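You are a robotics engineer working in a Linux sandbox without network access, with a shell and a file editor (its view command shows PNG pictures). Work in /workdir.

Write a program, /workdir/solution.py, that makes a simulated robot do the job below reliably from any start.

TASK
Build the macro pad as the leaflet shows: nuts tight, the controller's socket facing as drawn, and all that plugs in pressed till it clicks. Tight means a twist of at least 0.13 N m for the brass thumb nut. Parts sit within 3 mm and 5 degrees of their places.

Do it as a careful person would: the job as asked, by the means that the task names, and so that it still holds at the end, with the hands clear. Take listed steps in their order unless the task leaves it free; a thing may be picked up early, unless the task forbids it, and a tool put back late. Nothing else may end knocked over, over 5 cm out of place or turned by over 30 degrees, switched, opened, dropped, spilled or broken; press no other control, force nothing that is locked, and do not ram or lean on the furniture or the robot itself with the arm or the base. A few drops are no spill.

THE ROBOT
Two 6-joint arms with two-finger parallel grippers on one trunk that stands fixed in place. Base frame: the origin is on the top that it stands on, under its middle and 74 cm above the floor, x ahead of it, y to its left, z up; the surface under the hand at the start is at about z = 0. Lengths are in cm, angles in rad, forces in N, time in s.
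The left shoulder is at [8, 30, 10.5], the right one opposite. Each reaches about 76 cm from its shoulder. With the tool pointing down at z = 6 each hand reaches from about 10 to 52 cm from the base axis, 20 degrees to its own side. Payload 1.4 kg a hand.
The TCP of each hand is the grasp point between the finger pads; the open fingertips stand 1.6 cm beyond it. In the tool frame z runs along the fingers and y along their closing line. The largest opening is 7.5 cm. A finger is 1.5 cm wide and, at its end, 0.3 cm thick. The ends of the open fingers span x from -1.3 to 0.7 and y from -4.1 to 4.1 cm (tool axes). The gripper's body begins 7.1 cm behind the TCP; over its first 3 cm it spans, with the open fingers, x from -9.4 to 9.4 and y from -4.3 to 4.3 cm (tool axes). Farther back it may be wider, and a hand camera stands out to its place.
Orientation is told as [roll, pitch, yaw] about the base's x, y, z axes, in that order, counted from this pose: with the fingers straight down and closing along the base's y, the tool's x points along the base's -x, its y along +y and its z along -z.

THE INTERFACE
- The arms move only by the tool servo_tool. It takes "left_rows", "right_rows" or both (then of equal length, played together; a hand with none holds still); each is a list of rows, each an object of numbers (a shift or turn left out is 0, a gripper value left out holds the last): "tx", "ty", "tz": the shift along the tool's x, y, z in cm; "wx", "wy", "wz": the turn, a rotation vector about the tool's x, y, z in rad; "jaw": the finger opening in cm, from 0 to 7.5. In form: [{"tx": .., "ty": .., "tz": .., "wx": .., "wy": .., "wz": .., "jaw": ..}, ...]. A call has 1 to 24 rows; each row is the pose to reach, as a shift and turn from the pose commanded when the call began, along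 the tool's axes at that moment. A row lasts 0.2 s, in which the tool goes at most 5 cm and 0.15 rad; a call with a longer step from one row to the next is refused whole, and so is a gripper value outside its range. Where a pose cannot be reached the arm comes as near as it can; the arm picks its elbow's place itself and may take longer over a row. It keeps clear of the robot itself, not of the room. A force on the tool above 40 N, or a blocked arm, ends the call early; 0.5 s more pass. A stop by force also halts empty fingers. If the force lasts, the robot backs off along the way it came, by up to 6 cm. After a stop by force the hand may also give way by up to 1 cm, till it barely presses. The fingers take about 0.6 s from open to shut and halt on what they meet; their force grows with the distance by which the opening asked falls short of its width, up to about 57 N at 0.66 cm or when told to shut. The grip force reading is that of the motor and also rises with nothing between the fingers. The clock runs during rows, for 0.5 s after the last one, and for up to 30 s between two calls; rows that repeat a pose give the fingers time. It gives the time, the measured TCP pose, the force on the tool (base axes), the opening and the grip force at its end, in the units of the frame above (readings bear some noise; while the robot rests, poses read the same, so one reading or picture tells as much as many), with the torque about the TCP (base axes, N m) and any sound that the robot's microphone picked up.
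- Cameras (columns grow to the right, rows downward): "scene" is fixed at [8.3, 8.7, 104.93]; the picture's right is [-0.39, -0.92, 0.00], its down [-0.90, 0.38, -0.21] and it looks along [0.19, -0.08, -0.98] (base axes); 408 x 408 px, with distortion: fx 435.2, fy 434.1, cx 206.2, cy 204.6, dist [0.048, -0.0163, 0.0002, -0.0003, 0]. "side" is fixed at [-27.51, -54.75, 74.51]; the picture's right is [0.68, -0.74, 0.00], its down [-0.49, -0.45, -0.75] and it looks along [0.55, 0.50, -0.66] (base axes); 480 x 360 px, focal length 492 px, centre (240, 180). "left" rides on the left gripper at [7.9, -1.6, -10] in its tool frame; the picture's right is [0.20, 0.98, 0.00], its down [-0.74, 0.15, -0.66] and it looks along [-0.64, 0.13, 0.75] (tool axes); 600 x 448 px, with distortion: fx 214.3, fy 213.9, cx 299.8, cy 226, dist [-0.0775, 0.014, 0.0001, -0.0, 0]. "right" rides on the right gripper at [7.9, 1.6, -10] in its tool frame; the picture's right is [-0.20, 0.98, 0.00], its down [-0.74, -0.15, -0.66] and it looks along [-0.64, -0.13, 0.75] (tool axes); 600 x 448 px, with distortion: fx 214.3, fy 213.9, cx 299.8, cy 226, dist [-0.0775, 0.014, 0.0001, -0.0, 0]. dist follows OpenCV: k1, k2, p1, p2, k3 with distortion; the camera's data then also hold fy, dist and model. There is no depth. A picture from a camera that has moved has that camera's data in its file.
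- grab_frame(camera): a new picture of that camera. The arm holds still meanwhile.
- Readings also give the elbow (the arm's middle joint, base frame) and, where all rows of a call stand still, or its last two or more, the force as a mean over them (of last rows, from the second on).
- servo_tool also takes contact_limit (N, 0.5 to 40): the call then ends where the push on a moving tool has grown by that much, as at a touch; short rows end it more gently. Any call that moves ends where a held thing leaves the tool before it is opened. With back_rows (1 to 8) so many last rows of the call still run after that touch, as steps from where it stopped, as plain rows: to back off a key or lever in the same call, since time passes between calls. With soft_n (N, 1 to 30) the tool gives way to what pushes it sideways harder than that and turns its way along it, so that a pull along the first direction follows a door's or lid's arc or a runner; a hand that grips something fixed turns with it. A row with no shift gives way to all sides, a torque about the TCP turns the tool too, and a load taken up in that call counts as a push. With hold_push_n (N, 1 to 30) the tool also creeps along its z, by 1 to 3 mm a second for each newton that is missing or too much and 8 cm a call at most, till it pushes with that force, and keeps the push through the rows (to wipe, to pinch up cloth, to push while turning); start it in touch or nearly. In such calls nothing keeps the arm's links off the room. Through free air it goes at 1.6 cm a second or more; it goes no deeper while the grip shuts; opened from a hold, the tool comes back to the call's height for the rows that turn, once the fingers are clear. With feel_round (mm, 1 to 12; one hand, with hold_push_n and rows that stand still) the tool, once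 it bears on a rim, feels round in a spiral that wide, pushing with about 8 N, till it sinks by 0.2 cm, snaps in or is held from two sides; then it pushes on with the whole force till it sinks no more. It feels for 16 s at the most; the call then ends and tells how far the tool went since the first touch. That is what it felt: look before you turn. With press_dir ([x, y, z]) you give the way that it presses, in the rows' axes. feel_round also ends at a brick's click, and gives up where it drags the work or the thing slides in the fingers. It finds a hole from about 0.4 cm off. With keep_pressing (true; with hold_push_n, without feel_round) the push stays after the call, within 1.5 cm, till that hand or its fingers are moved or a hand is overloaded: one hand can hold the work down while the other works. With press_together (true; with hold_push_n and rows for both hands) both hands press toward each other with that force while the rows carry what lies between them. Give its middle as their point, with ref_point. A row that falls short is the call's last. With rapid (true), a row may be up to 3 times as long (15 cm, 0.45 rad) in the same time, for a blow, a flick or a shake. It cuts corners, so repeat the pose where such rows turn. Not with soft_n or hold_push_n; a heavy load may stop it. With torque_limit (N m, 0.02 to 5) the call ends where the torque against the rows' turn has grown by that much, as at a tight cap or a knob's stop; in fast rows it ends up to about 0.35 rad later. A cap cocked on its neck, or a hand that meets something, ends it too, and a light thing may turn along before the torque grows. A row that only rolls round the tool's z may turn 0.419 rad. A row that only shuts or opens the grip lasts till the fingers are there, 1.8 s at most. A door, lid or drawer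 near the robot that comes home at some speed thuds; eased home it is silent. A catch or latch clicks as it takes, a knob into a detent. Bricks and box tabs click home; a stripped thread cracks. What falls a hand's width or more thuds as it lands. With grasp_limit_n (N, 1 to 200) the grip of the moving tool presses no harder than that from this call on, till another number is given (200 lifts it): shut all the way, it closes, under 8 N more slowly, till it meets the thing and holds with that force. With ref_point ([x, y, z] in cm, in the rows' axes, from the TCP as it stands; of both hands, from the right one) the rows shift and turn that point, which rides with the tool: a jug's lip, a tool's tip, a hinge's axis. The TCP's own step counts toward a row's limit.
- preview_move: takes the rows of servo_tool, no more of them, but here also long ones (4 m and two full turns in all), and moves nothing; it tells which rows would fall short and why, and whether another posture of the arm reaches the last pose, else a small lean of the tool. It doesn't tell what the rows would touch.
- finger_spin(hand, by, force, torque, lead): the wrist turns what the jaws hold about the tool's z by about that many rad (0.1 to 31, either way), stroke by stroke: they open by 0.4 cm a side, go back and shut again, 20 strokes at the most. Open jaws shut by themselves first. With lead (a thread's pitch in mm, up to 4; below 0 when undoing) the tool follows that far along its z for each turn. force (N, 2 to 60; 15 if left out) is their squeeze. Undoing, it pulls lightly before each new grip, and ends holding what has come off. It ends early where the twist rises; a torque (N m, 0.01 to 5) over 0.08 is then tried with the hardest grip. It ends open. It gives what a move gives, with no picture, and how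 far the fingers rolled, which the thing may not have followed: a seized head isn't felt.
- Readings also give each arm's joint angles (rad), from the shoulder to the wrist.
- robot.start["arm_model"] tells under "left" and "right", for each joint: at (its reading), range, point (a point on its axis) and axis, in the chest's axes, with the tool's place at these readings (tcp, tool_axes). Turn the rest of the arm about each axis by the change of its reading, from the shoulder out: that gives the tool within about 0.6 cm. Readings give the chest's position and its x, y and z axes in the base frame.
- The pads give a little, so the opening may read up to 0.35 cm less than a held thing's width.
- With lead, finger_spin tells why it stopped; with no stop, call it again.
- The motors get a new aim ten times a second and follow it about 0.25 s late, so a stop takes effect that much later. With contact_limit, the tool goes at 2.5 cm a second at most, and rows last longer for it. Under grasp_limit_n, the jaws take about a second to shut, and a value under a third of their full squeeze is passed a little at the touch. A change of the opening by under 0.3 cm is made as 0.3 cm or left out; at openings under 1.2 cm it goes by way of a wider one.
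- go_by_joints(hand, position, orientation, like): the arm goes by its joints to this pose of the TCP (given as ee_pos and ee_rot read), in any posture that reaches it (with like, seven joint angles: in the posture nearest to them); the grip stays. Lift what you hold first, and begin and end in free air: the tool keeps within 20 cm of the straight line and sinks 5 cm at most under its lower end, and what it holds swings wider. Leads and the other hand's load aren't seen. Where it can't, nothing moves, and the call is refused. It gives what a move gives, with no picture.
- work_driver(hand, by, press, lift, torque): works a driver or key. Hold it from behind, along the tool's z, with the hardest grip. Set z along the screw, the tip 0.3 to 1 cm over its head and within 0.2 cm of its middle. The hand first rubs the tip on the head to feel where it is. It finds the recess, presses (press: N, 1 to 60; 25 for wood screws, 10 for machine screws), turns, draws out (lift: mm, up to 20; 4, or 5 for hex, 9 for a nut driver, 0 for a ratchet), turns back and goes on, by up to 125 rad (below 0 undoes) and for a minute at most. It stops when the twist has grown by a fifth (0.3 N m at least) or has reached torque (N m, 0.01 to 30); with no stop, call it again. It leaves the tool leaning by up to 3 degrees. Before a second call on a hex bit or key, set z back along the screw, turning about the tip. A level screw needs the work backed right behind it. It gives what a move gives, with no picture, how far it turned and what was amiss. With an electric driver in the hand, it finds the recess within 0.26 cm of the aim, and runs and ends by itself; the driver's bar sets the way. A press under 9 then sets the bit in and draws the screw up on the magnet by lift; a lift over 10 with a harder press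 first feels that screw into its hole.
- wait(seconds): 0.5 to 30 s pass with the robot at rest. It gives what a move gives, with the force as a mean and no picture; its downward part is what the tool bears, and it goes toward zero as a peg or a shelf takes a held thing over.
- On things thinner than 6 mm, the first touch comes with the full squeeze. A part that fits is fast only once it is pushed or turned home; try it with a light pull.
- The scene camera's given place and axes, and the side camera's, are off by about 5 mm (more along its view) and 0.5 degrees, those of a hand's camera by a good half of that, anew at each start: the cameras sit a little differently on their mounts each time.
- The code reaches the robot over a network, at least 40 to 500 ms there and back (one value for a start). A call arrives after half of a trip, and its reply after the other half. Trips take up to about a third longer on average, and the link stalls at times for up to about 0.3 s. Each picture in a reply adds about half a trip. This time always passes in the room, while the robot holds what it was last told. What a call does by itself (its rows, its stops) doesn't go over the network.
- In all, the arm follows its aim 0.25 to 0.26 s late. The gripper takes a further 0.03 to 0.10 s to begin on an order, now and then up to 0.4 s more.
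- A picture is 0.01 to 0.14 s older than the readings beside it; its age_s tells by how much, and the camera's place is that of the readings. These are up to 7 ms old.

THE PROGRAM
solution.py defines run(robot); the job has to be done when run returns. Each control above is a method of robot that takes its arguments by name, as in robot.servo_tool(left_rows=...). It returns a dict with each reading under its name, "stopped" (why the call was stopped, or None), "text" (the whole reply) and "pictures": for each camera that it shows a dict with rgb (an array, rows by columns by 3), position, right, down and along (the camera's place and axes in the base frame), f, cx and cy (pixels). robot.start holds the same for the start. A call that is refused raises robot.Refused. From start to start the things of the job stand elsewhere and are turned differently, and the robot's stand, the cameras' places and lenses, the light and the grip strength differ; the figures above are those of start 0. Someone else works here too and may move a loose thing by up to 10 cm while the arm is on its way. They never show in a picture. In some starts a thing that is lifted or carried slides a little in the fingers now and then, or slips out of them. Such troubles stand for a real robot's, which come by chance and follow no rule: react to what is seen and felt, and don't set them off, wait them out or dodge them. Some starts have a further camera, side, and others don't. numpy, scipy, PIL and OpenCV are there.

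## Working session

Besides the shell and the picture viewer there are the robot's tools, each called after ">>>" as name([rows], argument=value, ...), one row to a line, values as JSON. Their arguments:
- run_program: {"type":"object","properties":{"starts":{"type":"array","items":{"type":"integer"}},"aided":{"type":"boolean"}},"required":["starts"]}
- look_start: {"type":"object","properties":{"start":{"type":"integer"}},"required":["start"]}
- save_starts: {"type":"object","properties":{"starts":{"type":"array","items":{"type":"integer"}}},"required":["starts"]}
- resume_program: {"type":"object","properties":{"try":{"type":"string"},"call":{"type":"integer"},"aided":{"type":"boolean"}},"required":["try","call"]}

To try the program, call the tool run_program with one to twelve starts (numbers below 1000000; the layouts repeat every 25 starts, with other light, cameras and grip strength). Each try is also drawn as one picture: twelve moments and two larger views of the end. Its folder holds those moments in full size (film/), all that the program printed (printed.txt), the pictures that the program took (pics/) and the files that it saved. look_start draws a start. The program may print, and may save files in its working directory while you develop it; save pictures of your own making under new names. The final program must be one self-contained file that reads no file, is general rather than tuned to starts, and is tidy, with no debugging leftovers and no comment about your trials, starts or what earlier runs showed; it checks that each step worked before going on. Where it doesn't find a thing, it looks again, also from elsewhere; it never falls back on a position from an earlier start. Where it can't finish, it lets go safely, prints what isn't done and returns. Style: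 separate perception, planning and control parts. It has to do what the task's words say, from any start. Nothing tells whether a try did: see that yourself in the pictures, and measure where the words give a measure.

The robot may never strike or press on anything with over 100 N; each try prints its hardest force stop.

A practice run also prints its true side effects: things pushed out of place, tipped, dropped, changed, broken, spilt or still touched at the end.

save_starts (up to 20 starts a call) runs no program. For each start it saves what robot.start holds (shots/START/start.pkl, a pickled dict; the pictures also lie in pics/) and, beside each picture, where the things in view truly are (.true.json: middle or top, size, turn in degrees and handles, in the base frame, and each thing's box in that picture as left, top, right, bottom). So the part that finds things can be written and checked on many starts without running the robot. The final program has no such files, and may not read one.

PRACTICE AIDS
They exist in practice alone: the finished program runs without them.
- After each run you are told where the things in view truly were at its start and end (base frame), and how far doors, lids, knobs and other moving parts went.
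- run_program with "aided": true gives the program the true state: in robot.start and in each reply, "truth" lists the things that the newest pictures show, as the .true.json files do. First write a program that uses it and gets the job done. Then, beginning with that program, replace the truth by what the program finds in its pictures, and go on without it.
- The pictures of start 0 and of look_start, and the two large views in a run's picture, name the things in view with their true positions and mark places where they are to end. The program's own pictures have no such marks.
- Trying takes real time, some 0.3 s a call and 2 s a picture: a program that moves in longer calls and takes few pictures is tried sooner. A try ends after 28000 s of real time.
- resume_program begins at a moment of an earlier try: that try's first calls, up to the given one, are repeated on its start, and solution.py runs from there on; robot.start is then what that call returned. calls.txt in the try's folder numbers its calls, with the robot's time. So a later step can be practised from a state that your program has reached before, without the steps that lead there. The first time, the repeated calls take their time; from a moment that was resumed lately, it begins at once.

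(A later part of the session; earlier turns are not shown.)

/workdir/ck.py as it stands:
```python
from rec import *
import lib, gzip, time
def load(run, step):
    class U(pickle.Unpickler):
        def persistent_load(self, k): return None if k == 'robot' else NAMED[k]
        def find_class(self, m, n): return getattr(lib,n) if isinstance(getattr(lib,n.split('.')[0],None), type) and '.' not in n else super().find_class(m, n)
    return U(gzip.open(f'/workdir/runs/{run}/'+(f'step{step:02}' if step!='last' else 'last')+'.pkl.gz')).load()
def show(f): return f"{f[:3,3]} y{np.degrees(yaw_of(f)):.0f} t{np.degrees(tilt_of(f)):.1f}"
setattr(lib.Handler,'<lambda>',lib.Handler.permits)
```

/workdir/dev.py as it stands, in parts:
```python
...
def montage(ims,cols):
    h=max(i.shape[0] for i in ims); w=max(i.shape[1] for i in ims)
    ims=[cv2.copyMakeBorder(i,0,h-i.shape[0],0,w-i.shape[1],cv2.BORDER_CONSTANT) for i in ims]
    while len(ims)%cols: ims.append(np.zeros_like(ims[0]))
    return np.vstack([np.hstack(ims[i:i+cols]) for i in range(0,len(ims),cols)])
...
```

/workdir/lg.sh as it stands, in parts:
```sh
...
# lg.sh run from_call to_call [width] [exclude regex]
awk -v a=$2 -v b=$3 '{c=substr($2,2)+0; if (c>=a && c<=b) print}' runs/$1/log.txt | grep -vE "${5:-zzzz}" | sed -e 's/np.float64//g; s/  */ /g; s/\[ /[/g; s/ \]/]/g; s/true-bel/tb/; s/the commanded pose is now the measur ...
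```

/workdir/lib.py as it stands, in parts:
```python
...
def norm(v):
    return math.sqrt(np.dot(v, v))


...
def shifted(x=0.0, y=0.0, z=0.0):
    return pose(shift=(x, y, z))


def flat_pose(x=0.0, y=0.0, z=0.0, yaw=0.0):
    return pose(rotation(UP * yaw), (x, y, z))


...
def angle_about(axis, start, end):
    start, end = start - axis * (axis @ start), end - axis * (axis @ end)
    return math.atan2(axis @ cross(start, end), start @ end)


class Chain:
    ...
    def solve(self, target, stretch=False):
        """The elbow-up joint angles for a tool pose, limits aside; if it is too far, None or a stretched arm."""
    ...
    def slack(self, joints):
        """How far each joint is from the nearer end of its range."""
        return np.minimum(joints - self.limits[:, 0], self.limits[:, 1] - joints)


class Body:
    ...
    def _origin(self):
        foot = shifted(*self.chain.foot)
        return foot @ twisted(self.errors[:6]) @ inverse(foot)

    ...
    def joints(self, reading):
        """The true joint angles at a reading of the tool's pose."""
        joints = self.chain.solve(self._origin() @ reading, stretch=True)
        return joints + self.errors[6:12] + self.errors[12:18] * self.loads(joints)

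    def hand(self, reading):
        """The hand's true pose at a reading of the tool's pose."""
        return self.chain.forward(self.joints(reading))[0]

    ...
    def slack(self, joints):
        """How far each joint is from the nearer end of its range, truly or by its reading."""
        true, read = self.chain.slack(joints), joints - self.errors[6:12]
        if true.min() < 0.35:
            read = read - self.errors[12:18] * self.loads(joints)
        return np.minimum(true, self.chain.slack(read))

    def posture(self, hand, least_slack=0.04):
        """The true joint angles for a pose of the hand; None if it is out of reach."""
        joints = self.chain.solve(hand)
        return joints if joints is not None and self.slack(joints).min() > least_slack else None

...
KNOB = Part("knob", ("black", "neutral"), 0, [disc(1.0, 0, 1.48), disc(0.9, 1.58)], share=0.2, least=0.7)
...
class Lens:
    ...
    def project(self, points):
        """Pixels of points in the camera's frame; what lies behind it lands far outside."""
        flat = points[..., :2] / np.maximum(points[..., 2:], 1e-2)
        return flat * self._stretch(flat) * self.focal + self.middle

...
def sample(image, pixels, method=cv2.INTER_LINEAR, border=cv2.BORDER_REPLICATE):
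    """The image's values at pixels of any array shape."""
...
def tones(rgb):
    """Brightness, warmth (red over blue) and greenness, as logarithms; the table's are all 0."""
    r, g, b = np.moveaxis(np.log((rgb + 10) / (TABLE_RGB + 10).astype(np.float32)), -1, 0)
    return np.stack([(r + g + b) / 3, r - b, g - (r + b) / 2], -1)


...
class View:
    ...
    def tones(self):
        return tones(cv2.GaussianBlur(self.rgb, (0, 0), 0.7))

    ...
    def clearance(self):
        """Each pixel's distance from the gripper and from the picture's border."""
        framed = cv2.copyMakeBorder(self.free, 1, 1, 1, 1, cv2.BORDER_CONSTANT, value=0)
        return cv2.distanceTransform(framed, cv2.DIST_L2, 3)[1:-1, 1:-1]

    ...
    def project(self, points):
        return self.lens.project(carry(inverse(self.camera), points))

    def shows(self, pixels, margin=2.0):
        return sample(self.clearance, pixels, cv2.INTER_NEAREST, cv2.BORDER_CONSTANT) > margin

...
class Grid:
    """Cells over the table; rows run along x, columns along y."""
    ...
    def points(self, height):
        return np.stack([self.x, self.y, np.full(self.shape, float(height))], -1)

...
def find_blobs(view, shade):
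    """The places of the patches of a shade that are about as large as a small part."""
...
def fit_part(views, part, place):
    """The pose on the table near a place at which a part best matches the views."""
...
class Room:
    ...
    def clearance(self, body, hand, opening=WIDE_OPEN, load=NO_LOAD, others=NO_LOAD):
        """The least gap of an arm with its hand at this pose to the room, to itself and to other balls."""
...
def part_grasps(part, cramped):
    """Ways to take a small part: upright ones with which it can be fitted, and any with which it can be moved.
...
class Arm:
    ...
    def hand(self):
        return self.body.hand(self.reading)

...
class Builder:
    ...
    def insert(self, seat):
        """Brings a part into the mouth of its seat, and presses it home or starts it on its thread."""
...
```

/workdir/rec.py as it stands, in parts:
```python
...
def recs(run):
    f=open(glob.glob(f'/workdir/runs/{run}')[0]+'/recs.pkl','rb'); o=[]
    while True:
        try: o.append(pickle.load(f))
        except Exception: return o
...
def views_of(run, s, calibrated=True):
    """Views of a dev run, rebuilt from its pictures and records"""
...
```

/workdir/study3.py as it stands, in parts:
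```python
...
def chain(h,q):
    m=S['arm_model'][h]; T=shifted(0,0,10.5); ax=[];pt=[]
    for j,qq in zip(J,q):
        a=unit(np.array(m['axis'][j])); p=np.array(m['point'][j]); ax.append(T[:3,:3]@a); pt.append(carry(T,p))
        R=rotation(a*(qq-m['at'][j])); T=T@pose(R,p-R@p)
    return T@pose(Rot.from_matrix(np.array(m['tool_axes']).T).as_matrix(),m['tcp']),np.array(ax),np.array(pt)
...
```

View /workdir/v/a.png

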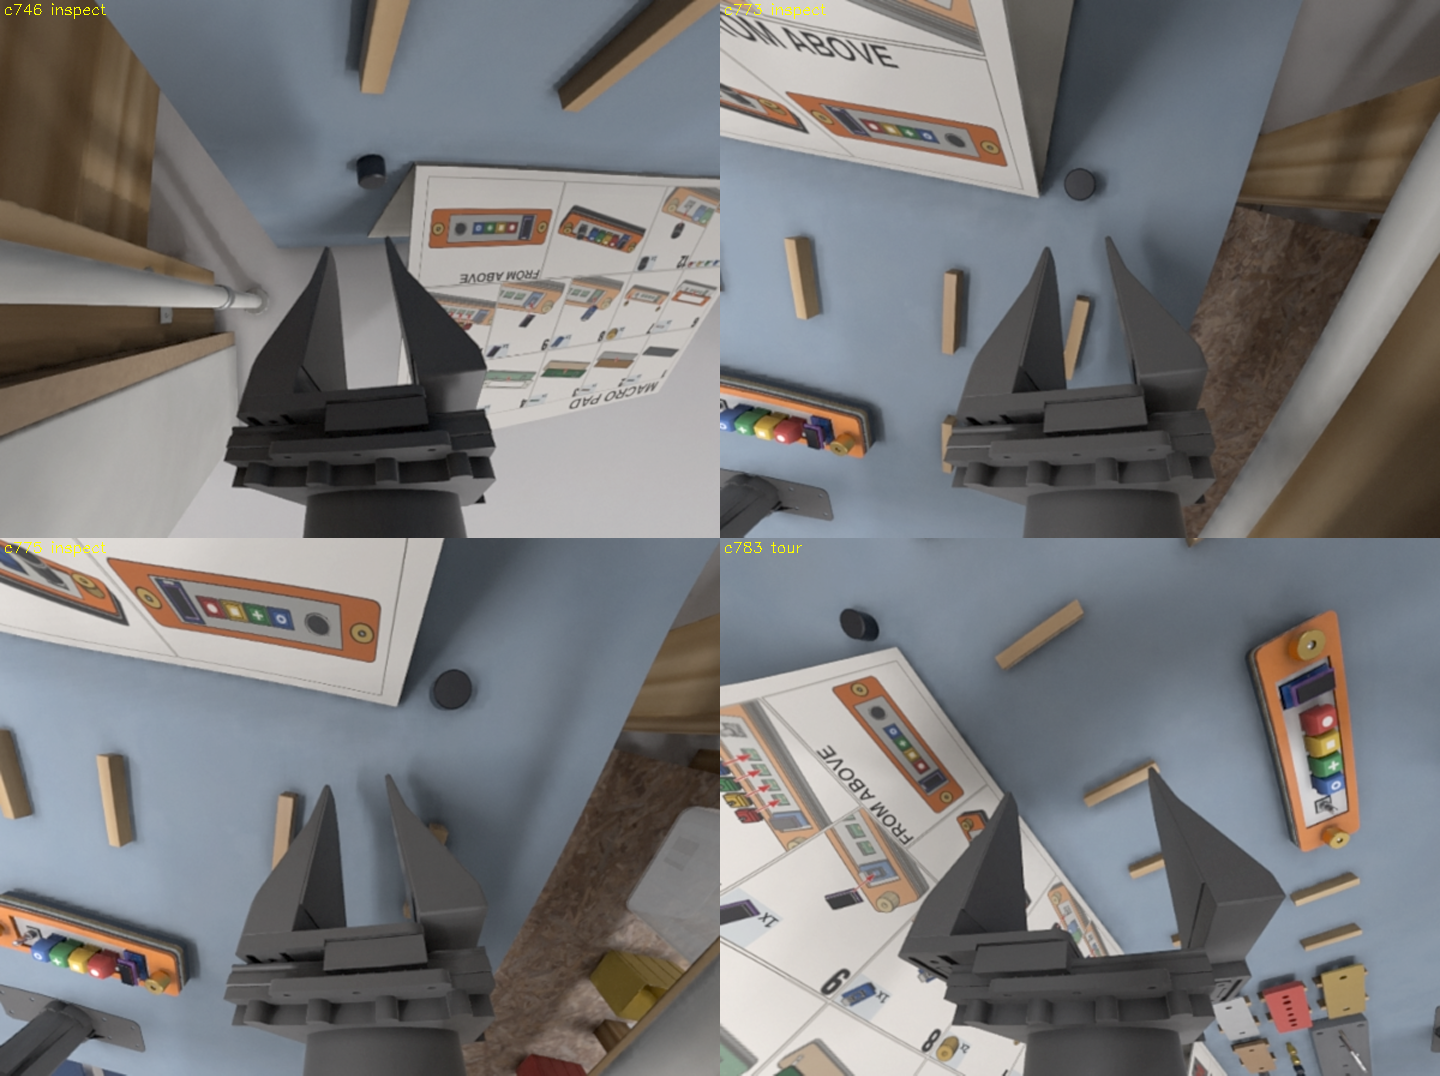

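```bash
cd /workdir && cat > tmp/t3.py <<'E'
import sys; sys.path.insert(0,'/workdir')
from ck import *
run='059_start51'; V=views_of(run,51); R=recs(run)
for i in range(len(V)-7,len(V)):
    v=V[i]; b=find_blobs(v,'black'); b=b[np.hypot(b[:,0]-51,b[:,1]+65)<5]
    px=v.project(np.array([[51.3,-64.8,1.5]]))[0].round().astype(int)
    print(R[i]['call'],b, 'tone',v.tones[px[1],px[0]] if 0<px[0]<600 and 0<px[1]<448 else None, 'cam',v.camera[:3,3],[(f.part.name,round(f.score,2),f.frame[:2,3]) for f in [fit_part([v],KNOB,p) for p in list(b)+[np.array([51.3,-64.8,.7])]]] if 0<px[0]<600 and 0<px[1]<448 else '')
B=load(run,22); S=B.scene; P=B.planner; P.permits=lambda m:True
print(S.leaflets[:14].tolist(), S.table_end)
body=P.bodies[0]; print(body.chain.limits)
for pos in ((50.4,-65.4),(51.3,-64.8)):
    fr=flat_pose(*pos,0,0); out=[]
    for g in part_grasps(KNOB,False):
        h=fr@g.hand; j=body.posture(h)
        if j is not None: out.append((round(P.room.clearance(body,h,g.opening),2),round(P.room.clearance(body,shifted(*3.5*g.way)@h,g.opening),2),round(body.slack(j).min(),2),round(np.degrees(g.yaw)),g.way[:2].round(2).tolist()))
    print(pos); [print('  ',o) for o in sorted(out,key=lambda o:-min(o[:2]))[:8]]
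E
python3 tmp/t3.py | sed 's/np.float64//g'
```

```text
746 [[ 50.19 -64.87   0.75]] tone [-0.71  0.01  0.  ] cam [ 34.44 -69.07   9.55] [('knob', (0.82), array([ 49.88, -65.38])), ('knob', (0.51), array([ 50.62, -65.26]))]
761 [[ 50.91 -64.36   0.75]] tone [-0.71  0.19 -0.02] cam [ 34.69 -67.86   8.53] [('knob', (0.82), array([ 51.  , -64.89])), ('knob', (0.82), array([ 50.99, -64.87]))]
773 [] tone [-0.83  0.13 -0.02] cam [ 51.21 -65.79  18.38] [('knob', (0.61), array([ 51.47, -64.78]))]
775 [[ 52.78 -66.5    0.75]] tone [-0.15 -0.02  0.  ] cam [ 49.44 -62.35  18.04] [('knob', (0.69), array([ 52.8 , -66.47])), ('knob', (-0.01), array([ 51.3, -64.8]))]
778 [[ 51.32 -64.88   0.75]] tone [-1.51  0.2  -0.02] cam [ 40.09 -41.26  23.06] [('knob', (0.89), array([ 51.33, -64.8 ])), ('knob', (0.89), array([ 51.33, -64.8 ]))]
780 [[ 51.16 -62.77   0.75]
 [ 51.34 -64.78   0.75]] tone [-1.3   0.12 -0.02] cam [ 38.48 -56.08  23.12] [('knob', (0.3), array([ 51.13, -61.81])), ('knob', (0.91), array([ 51.24, -64.77])), ('knob', (0.91), array([ 51.24, -64.77]))]
783 [[ 51.32 -64.76   0.75]] tone [-1.1   0.16 -0.03] cam [ 37.93 -51.78  22.88] [('knob', (0.98), array([ 51.33, -64.74])), ('knob', (0.98), array([ 51.33, -64.73]))]
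[[62.0, -74.0], [62.0, -73.0], [62.0, -72.0], [62.0, -71.0], [62.0, -70.0], [62.0, -69.0], [62.0, -68.0], [62.0, -67.0], [62.0, -66.0], [62.0, -65.0], [56.0, -64.0], [50.0, -63.0], [50.0, -62.0], [50.0, -61.0]] -76.0
[[-2.58  3.02]
 [-1.54  2.06]
 [ 0.03  3.05]
 [-1.54  1.54]
 [ 0.03  3.11]
 [-2.06  2.06]]
(50.4, -65.4)
   ((0.27), (4.27), (0.51), 15, [-0.81, -0.22])
   ((-0.11), (4.14), (0.81), 0, [-0.84, -0.0])
   ((-0.19), (3.36), (0.52), 0, [-0.61, -0.0])
   ((-0.51), (3.65), (0.99), -15, [-0.81, 0.22])
   ((-0.58), (2.9), (0.68), -15, [-0.59, 0.16])
   ((-0.6), (3.0), (1.08), -30, [-0.73, 0.42])
   ((-0.79), (2.32), (0.76), -30, [-0.53, 0.31])
   ((-1.0), (2.23), (1.09), -45, [-0.6, 0.6])
(51.3, -64.8)
   ((-0.53), (3.63), (0.52), 15, [-0.81, -0.22])
   ((-0.6), (3.35), (0.81), 0, [-0.84, -0.0])
   ((-0.74), (2.56), (0.51), 0, [-0.61, -0.0])
   ((-0.9), (2.86), (0.99), -15, [-0.81, 0.22])
   ((-1.16), (2.1), (0.67), -15, [-0.59, 0.16])
   ((-1.3), (0.88), (0.75), -45, [-0.43, 0.43])
   ((-1.3), (1.44), (1.07), -45, [-0.6, 0.6])
   ((-1.3), (0.93), (0.26), -30, [-0.37, 0.21])
```

```bash
cd /workdir && cat > tmp/t3.py <<'E'
import sys; sys.path.insert(0,'/workdir')
from ck import *
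run='059_start51'; V=views_of(run,51); R=recs(run)
for i in range(len(V)-7,len(V)):
    v=V[i]; b=v.body; c=b.chain
    print(R[i]['call'], 'read',c.solve(v.reading), 'org',c.solve(b._origin()@v.reading), 'true',b.joints(v.reading), v.hand[:3,3], v.reading[:3,3])
base, shoulder, elbow, knuckle = c.points[:4]
print(c.rest, c.rest[2]-angle_about(c.axes[1],elbow-shoulder,knuckle-elbow), norm(elbow-shoulder), norm(knuckle-elbow)); print(b.errors.reshape(4,6))
E
python3 tmp/t3.py | sed 's/np.float64//g'; ls runs/059_start51/pics | tail -16; cat runs/059_start51/pics/$(ls runs/059_start51/pics | grep json | tail -4 | head -1)
```

```text
746 read [-0.82  1.06  0.49  1.27  0.99 -1.  ] org [-0.86  0.95  0.67  1.21  0.97 -1.04] true [-0.86  0.96  0.68  1.12  0.95 -1.04] [ 47.02 -67.25   7.51] [ 47.6  -65.6    6.82]
761 read [-0.8   1.06  0.54  1.26  1.   -0.97] org [-0.84  0.95  0.71  1.21  0.98 -1.01] true [-0.84  0.97  0.72  1.11  0.96 -1.01] [ 47.21 -66.07   6.12] [ 47.73 -64.43   5.49]
773 read [-0.86  1.08  0.57  1.41  1.21  1.92] org [-0.9   0.99  0.72  1.36  1.2   1.88] true [-0.9   1.    0.73  1.26  1.18  1.88] [ 47.49 -65.79   6.06] [ 48.17 -64.08   5.43]
775 read [-0.84  0.83  1.07  1.17  1.22  1.93] org [-0.88  0.76  1.14  1.16  1.2   1.89] true [-0.88  0.78  1.15  1.06  1.18  1.9 ] [ 45.71 -62.35   5.72] [ 46.38 -60.69   4.98]
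778 read [-0.66  0.29  1.61  1.35  1.34  1.49] org [-0.72  0.23  1.67  1.36  1.34  1.44] true [-0.72  0.23  1.67  1.26  1.32  1.44] [ 35.75 -44.81  11.47] [ 36.03 -43.24  11.15]
780 read [-0.96  0.5   1.3   1.45  1.35  1.53] org [-1.01  0.45  1.34  1.45  1.35  1.47] true [-1.02  0.46  1.35  1.35  1.33  1.47] [ 33.06 -58.01  11.6 ] [ 33.78 -55.95  11.4 ]
783 read [-0.22  0.57  1.21  1.5   1.84 -1.46] org [-0.24  0.47  1.33  1.46  1.85 -1.49] true [-0.24  0.48  1.34  1.35  1.82 -1.48] [ 41.2  -47.18  11.31] [ 41.18 -46.61  11.38]
[0.01 0.46 1.25 1.46 1.57 0.01] 0.23987108040892013 26.40358498386157 25.227879419404236
[[-1.8  -0.37  0.13 -0.   -0.02 -0.  ]
 [-0.   -0.    0.01 -0.1  -0.02  0.  ]
 [ 0.    0.   -0.    0.01  0.01  0.  ]
 [-0.06  0.   -0.06 -0.   -0.   -0.  ]]
792_right.json
792_right.png
800_right.json
800_right.png
815_right.json
815_right.png
827_right.json
827_right.png
829_right.json
829_right.png
832_right.json
832_right.png
834_right.json
834_right.png
838_right.json
838_right.png
{"position": [50.64, -61.23, 17.21], "right": [0.1945, -0.9743, -0.1142], "down": [-0.9051, -0.2231, 0.362], "along": [-0.3781, 0.0329, -0.9252], "f": 214.3, "cx": 299.8, "cy": 226.0, "fy": 213.9, "dist": [-0.0775, 0.014, 0.0001, -0.0, 0], "model": "radial", "age_s": 0.021}
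```

```bash
cd /workdir && python3 - <<'E'
from rec import *
run='059_start51'; V=views_of(run,51); R=recs(run); ims=[]
g=Grid(0.08,(10,62),(-80,-20))
for i in (-5,-4,-2):
    v=V[len(V)+i]; px=v.project(g.points(1.0)); im=sample(v.raw,px)*(v.shows(px,0)[...,None])
    ims.append(cv2.putText(np.ascontiguousarray((255*(im[...,::-1]/255.)**.75).astype(np.uint8)),str(R[i]['call']),(3,14),0,.5,(0,255,255)))
cv2.imwrite('v/a.png',montage(ims,3))
E
```

```text
(no output)
```

View /workdir/v/a.png

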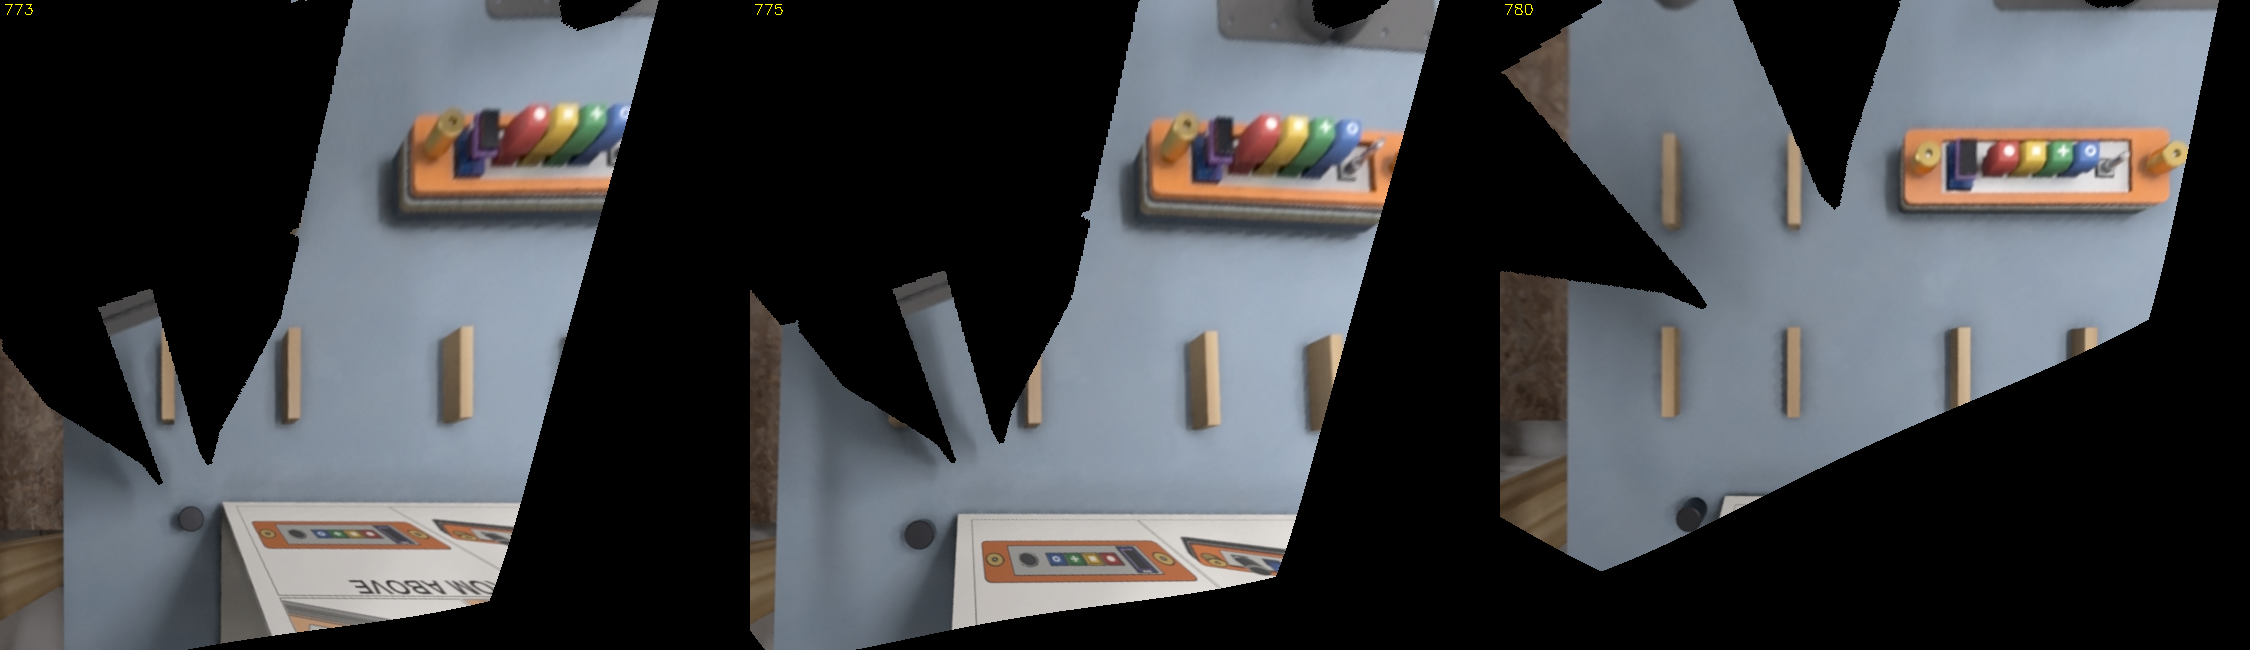

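```bash
cd /workdir && cat tmp/exp12.py; sed -e 's/np.float64//g; s/  */ /g' runs/061_start39/log.txt | cut -c1-170 | tail -42; grep -h "slipped" -A1 runs/0[345]*/log.txt | grep -o "TROUBLE.*" | sed "s/the [a-z ]* has slipped//" | sort | uniq -c | sort -rn | head -20
```

```text
@wrap(Arm, 'play')
def _(old, arm, rows, **k):
    r = old(arm, rows, **k); P('      play', len(rows), {a: round(b, 2) for a, b in rows[-1].items()}, list(k), arm.hand[:3, 3], feel(arm)); return r
def run(robot):
  OPT['limit'] = 900
  try:
    B = restore(robot, '059_start39', 13); H = B.handler; S = B.scene
    B.insert(PLUG_SEATS[1])
  except BaseException: P('EXCEPTION', traceback.format_exc()[-600:])
  finally: P('end real', time.time() - D.t0)
 877.4 c28 play 4 {} ['hold_push_n', 'press_dir'] [15.62 -2.46 4.3 ] w2.89 gf49.1 F[0.3, -2.2, 7.4]
 877.4 c28 home False [0.02 0.53 0.11] w2.89 gf49.1 F[0.3, -2.2, 7.4] true-bel [-0.14 0.04 0.27] dy1 tilt2
 878.4 c29 play 1 {'jaw': 3.4} ['grasp_limit_n'] [15.51 -2.72 3.63] w3.38 gf0.8 F[0.8, -1.7, 5.2]
 879.7 c30 play 3 {'tx': 0.11, 'ty': -0.03, 'tz': -2.89, 'wx': -0.0, 'wy': -0.0, 'wz': -0.0} [] [15.66 -2.53 5.32] w3.38 gf0.1 F[0.1, -0.3, -1.7]
 880.7 c31 play 1 {'jaw': 0.6} [] [15.69 -2.49 5.4 ] w0.57 gf0.0 F[-0.2, -0.2, -0.3]
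 881.6 c32 play 1 {'tx': -0.64, 'ty': 0.03, 'tz': 0.24, 'wx': -0.0, 'wy': -0.01, 'wz': -0.0} [] [15.99 -2.4 5.34] w0.57 gf0.1 F[-0.5, -0.8, -0.3]
 882.5 c33 play 1 {'tx': -0.32, 'ty': -0.02, 'tz': 0.18, 'wx': 0.0, 'wy': -0.0, 'wz': -0.0} [] [16.31 -2.43 5.33] w0.57 gf0.0 F[1.1, 0.2, 0.4]
 883.3 c34 play 1 {'tx': -0.0, 'ty': 0.05, 'tz': 0.19, 'wx': 0.0, 'wy': 0.0, 'wz': -0.01} [] [16.34 -2.33 5.2 ] w0.57 gf0.1 F[0.4, 0.8, -0.6]
 884.2 c35 play 1 {'tx': 0.04, 'ty': -0.04, 'tz': 0.05, 'wx': 0.01, 'wy': 0.01, 'wz': 0.0} [] [16.35 -2.43 5.04] w0.57 gf0.1 F[-1.5, -1.7, -2.5]
 885.7 c36 play 4 {} ['hold_push_n', 'press_dir'] [16.29 -2.39 3.97] w0.57 gf0.2 F[0.7, -0.2, 9.4]
 887.1 c37 play 4 {} ['hold_push_n', 'press_dir'] [16.21 -2.35 3.91] w0.57 gf0.1 F[0.1, -1.5, 17.4]
 888.6 c38 play 4 {} ['hold_push_n', 'press_dir'] [16.2 -2.35 3.84] w0.57 gf0.3 F[2.8, -2.2, 25.4]
 890.0 c39 play 4 {} ['hold_push_n', 'press_dir'] [16.23 -2.4 3.98] w0.57 gf0.3 F[-0.8, -2.6, 8.3]
 890.0 c39 TOP False [ 0.61 0.5 -0.21] w0.57 gf0.3 F[-0.8, -2.6, 8.3] true-bel [ 1.16 0.08 -0. ] dy-2 tilt177
 891.1 c40 play 1 {'tx': -0.01, 'ty': 0.04, 'tz': -1.78, 'wx': 0.02, 'wy': -0.0, 'wz': 0.01} [] [16.46 -2.41 4.25] w0.57 gf0.1 F[-1.2, -1.8, -0.1]
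 892.0 c41 play 1 {'tx': 0.17, 'ty': 0.03, 'tz': -1.23, 'wx': -0.02, 'wy': 0.0, 'wz': -0.0} [] [16.21 -2.46 4.99] w0.57 gf0.2 F[-0.9, 0.3, -0.1]
 892.9 c42 play 1 {'tx': -0.09, 'ty': 0.06, 'tz': -0.49, 'wx': -0.02, 'wy': -0.0, 'wz': -0.0} [] [16.38 -2.26 5.59] w0.57 gf0.0 F[-0.3, -0.2, 0.1]
 893.8 c43 play 1 {'tx': 0.09, 'ty': -0.1, 'tz': 0.12, 'wx': 0.0, 'wy': 0.01, 'wz': 0.0} [] [16.23 -2.35 5.6 ] w0.57 gf0.1 F[-0.2, -0.4, -1.0]
 894.6 c44 play 1 {'tx': -0.08, 'ty': -0.03, 'tz': 0.13, 'wx': 0.0, 'wy': -0.0, 'wz': 0.0} [] [16.35 -2.37 5.57] w0.57 gf0.0 F[0.9, -0.6, -0.2]
 895.7 c45 play 1 {'jaw': 3.86} [] [16.34 -2.42 5.48] w3.88 gf0.1 F[0.0, 0.1, -0.2]
 896.8 c46 play 2 {'tx': -0.01, 'ty': 0.05, 'tz': 1.22, 'wx': 0.0, 'wy': 0.0, 'wz': 0.0} [] [16.26 -2.35 4.45] w3.88 gf0.1 F[-0.9, -1.2, -0.5]
 897.6 c47 play 1 {'tx': -0.04, 'ty': -0.04, 'tz': 0.17, 'wx': 0.0, 'wy': -0.0, 'wz': -0.0} [] [16.39 -2.27 4.43] w3.88 gf0.1 F[-0.3, 1.0, 0.4]
 898.5 c48 play 1 {'tx': 0.1, 'ty': -0.1, 'tz': 0.15, 'wx': 0.01, 'wy': 0.0, 'wz': -0.0} [] [16.29 -2.38 4.17] w3.88 gf0.2 F[-0.2, -1.0, -0.6]
 899.3 c49 play 1 {'tx': -0.02, 'ty': 0.0, 'tz': -0.11, 'wx': -0.0, 'wy': -0.01, 'wz': -0.0} [] [16.31 -2.34 4.17] w3.88 gf0.0 F[1.2, 2.1, 0.3]
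 900.2 c50 play 1 {'tx': 0.01, 'ty': -0.03, 'tz': -0.11, 'wx': -0.0, 'wy': 0.0, 'wz': 0.0} [] [16.34 -2.39 4.17] w3.88 gf0.1 F[0.3, 0.6, 0.1]
 903.3 c51 play 1 {'jaw': 0.0} ['grasp_limit_n'] [16.35 -2.46 4.19] w0.0 gf16.3 F[0.1, 0.0, 1.0]
 904.2 c52 play 1 {'jaw': 0.0} ['grasp_limit_n'] [16.35 -2.46 4.19] w0.0 gf15.6 F[0.3, 0.3, -0.4]
 904.2 c52 shut w0.0 tips 2.63 moved 0.01
 904.2 c52 TROUBLE the fingers have missed the display ['_run_code', '<module>', 'insert', 'press_home', 'close_on']
 904.2 c52 fingers [16.35 -2.46 4.19] y-172 t179.7 w0.0 gf15.6 F[0.3, 0.3, -0.4]
 904.2 c52 EXCEPTION (arm, part, frame, grasp, part.top + 0.3), 0.0
 ~~~~~~~~~~~~~~~~~~~~~^^^^^^^^^^^^^^^^^^^^^^^^^^^^^^^^^^^^^^^^^
 File "/workdir/snap/191924/prog.py", line 2960, in <lambda>
 new = lambda *a, **k: f(old, *a, **k); new.__name__ = name
 ~^^^^^^^^^^^^^^
 File "/workdir/snap/191924/prog.py", line 3044, in _
 r = old(H, arm, thing, frame, grasp, rise)
 File "/workdir/snap/191924/prog.py", line 2462, in close_on
 raise Trouble(f"the fingers have missed the {thing.name}")
prog.Trouble: the fingers have missed the display

 904.2 c52 end real 82.75180220603943
      8 TROUBLE  ['thread', 'look_past', 'travel', 'follow', 'play']
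      4 TROUBLE  ['put_aside', 'put_down', 'travel', 'follow', 'play']
      3 TROUBLE  ['lower', 'fetch', 'take', 'follow', 'play']
      3 TROUBLE  ['insert', 'touch_rim', 'travel', 'follow', 'play']
      1 TROUBLE  ['recover', 'put_down', 'travel', 'follow', 'play']
      1 TROUBLE  ['lay', 'lower', 'thread', 'nudge', 'play']
      1 TROUBLE  ['lay', 'lower', 'thread', 'follow', 'play']
      1 TROUBLE  ['insert', 'fetch', 'take', 'follow', 'play']
      1 TROUBLE  ['fetch', 'put_aside', 'take', 'follow', 'play']
      1 TROUBLE  ['_run_code', '<module>', 'take', 'follow', 'play']
      1 TROUBLE  ['<module>', 'put_down', 'travel', 'follow', 'play']
```

```bash
cd /workdir && for f in runs/0[2345]*/log.txt; do if grep -q "has slipped" $f; then echo "## $f"; grep -A7 "has slipped" $f | grep -E "slipped|held \[|search" | grep -v taken | sed -e 's/np.float64//g; s/  */ /g; s/\[ /[/g; s/ \]/]/g; s/true-bel/tb/; s/, .follow., .play.//; s/ gf.*//' | cut -c1-150; fi; done | grep -vE "cork|spacer|plate|frame|board|base" | head -90; grep -l "===== 22" runs/0[2345]*/log.txt | wc -l
```

```text
## runs/031_start12/log.txt
 118.4 c70 held [22.75 -32.49 7.33] y-46 t1.3 tb [0.35 -2.99 -6.05] dy11 tilt1 w4.29
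## runs/031_start6/log.txt
 159.7 c73 held [15.99 -29.99 4.06] y90 t0.3 tb [-0.08 -0.21 -3.88] dy1 tilt0 w0.0
## runs/033_start15/log.txt
 121.9 c50 held [16.04 -9.91 8.36] y88 t0.4 tb [0.36 -5.19 -7.47] dy-1 tilt0 w0.0
## runs/033_start16/log.txt
 129.4 c73 held [26.41 -61.65 7.51] y48 t17.3 tb [0.9 -3.63 -6.39] dy-24 tilt13 w4.08
## runs/033_start18/log.txt
 327.3 c222 held [21.95 7.21 7.3] y-90 t0.7 tb [-5.65 4.79 -7.1] dy0 tilt0 w2.66
 535.8 c380 held [26.55 -8.36 6.82] y-104 t3.1 tb [1.54 -2.35 -3.97] dy7 tilt23 w4.11
## runs/035_start1/log.txt
 651.3 c334 TROUBLE the green switch has slipped ['insert', 'touch_rim', 'travel']
 651.3 c334 held [19.63 -40.24 6.52] y43 t0.2 tb [-1.43 -0.36 -6.47] dy-13 tilt0 w0.0
 654.4 c337 search green switch 1 views: [18.39 -40.64 0.] y30 t0.0 tb [-0.19 0.04 0.05] dy0 tilt0
 672.9 c348 TROUBLE the green switch has slipped ['insert', 'touch_rim', 'travel']
 672.9 c348 held [19.11 -40.31 6.57] y52 t0.1 tb [-0.71 -0.19 -6.52] dy-14 tilt0 w0.0
 676.0 c351 search green switch 1 views: [18.54 -40.56 0.] y38 t0.0 tb [-0.14 0.06 0.05] dy-0 tilt0
## runs/038_start23/log.txt
 463.4 c330 TROUBLE the yellow switch has slipped ['_run_code', '<module>', 'take']
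 463.4 c330 held [23.69 -31.85 3.24] y-10 t0.4 tb [0.11 -0.05 -0.49] dy1 tilt1 w0.3
## runs/039_start19/log.txt
 291.7 c236 TROUBLE the display has slipped ['<module>', 'put_down', 'travel']
 291.7 c236 held [32.71 -20.41 3.84] y-177 t0.5 tb [-3.81 -0.19 -3.83] dy1 tilt180 w0.0
 293.9 c239 search display 1 views: [28.97 -20.57 0.] y4 t0.0 tb [-0.07 -0.03 0.01] dy0 tilt180
## runs/042_start13/log.txt
 229.5 c126 held [10.98 10. 1.54] y147 t0.6 tb [0.33 0. -1.36] dy0 tilt0 w2.65
## runs/042_start21/log.txt
1098.1 c663 TROUBLE the yellow switch has slipped ['fetch', 'put_aside', 'take']
1098.1 c663 held [16.2 -27.11 3.33] y42 t0.1 tb [-0.9 2.41 -3.28] dy12 tilt71 w0.0
1100.7 c666 search yellow switch#0 1 views: [15.34 -24.74 0.] y-127 t0.0 tb [-0.04 0.04 0.05] dy1 tilt74
## runs/042_start23/log.txt
 239.9 c146 held [12.28 -13.08 8.19] y179 t2.7 tb [-0.07 -4.92 -5.34] dy-7 tilt30 w2.7
 344.8 c200 held [11.54 -15.52 7.62] y175 t12.2 tb [0.76 -2.71 -5.07] dy-5 tilt34 w3.52
## runs/042_start6/log.txt
 152.0 c89 held [16. -30.08 4.32] y90 t0.1 tb [0.3 0.38 -4.14] dy1 tilt0 w0.0
## runs/046_start2/log.txt
 94.6 c51 held [17.62 -14.45 4.74] y34 t1.1 tb [0.27 -0.06 -3.85] dy1 tilt0 w0.0
## runs/046_start21/log.txt
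 284.8 c186 held [25.07 4.6 4.95] y-89 t1.0 tb [0.23 0.1 -3.4] dy-0 tilt0 w2.57
## runs/046_start3/log.txt
 145.1 c73 held [18.26 -12.89 4.26] y-50 t0.3 tb [-1.76 -1.11 -2.26] dy0 tilt39 w2.58
## runs/059_start40/log.txt
 207.5 c129 held [38.96 -42.05 7.58] y122 t12.1 tb [-2.98 -7.56 -6.48] dy-32 tilt12 w3.23
## runs/059_start43/log.txt
 292.1 c190 held [26.97 -11.17 3.4] y90 t1.3 tb [3.73 0.57 -1.75] dy4 tilt22 w3.62
## runs/059_start44/log.txt
 190.0 c100 held [41.92 -41.04 1.69] y89 t14.9 tb [1.41 -0.06 -0.79] dy-0 tilt14 w3.61
## runs/059_start47/log.txt
 279.9 c158 held [33.42 9.71 8.39] y113 t10.2 tb [3.75 4.88 -7.44] dy-14 tilt14 w3.74
1223.4 c701 TROUBLE the blue switch has slipped ['insert', 'touch_rim', 'travel']
1223.4 c701 held [16.64 -12.01 5.88] y170 t0.2 tb [-0.04 0.21 -4.33] dy1 tilt41 w0.0
1226.2 c704 search blue switch 1 views: None
1252.4 c713 search blue switch 3 views: None
1328.1 c748 search blue switch 16 views: None
## runs/059_start51/log.txt
 803.9 c515 TROUBLE the yellow switch has slipped ['insert', 'fetch', 'take']
 803.9 c515 held [33.74 -42.29 2.98] y41 t0.2 tb [-0.14 -0.01 -0.43] dy0 tilt3 w0.3
 806.0 c518 search yellow switch 1 views: [33.81 -42.49 0.] y42 t0.0 tb [-0.21 0.19 0.05] dy-1 tilt0
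 964.3 c654 TROUBLE the green keycap has slipped ['put_aside', 'put_down', 'travel']
 964.3 c654 held [43.66 -14.51 7.27] y96 t0.3 true ? w0.0
 966.4 c657 search green keycap 1 views: [52.78 -15.76 0.] y28 t0.0 true ?
26
```

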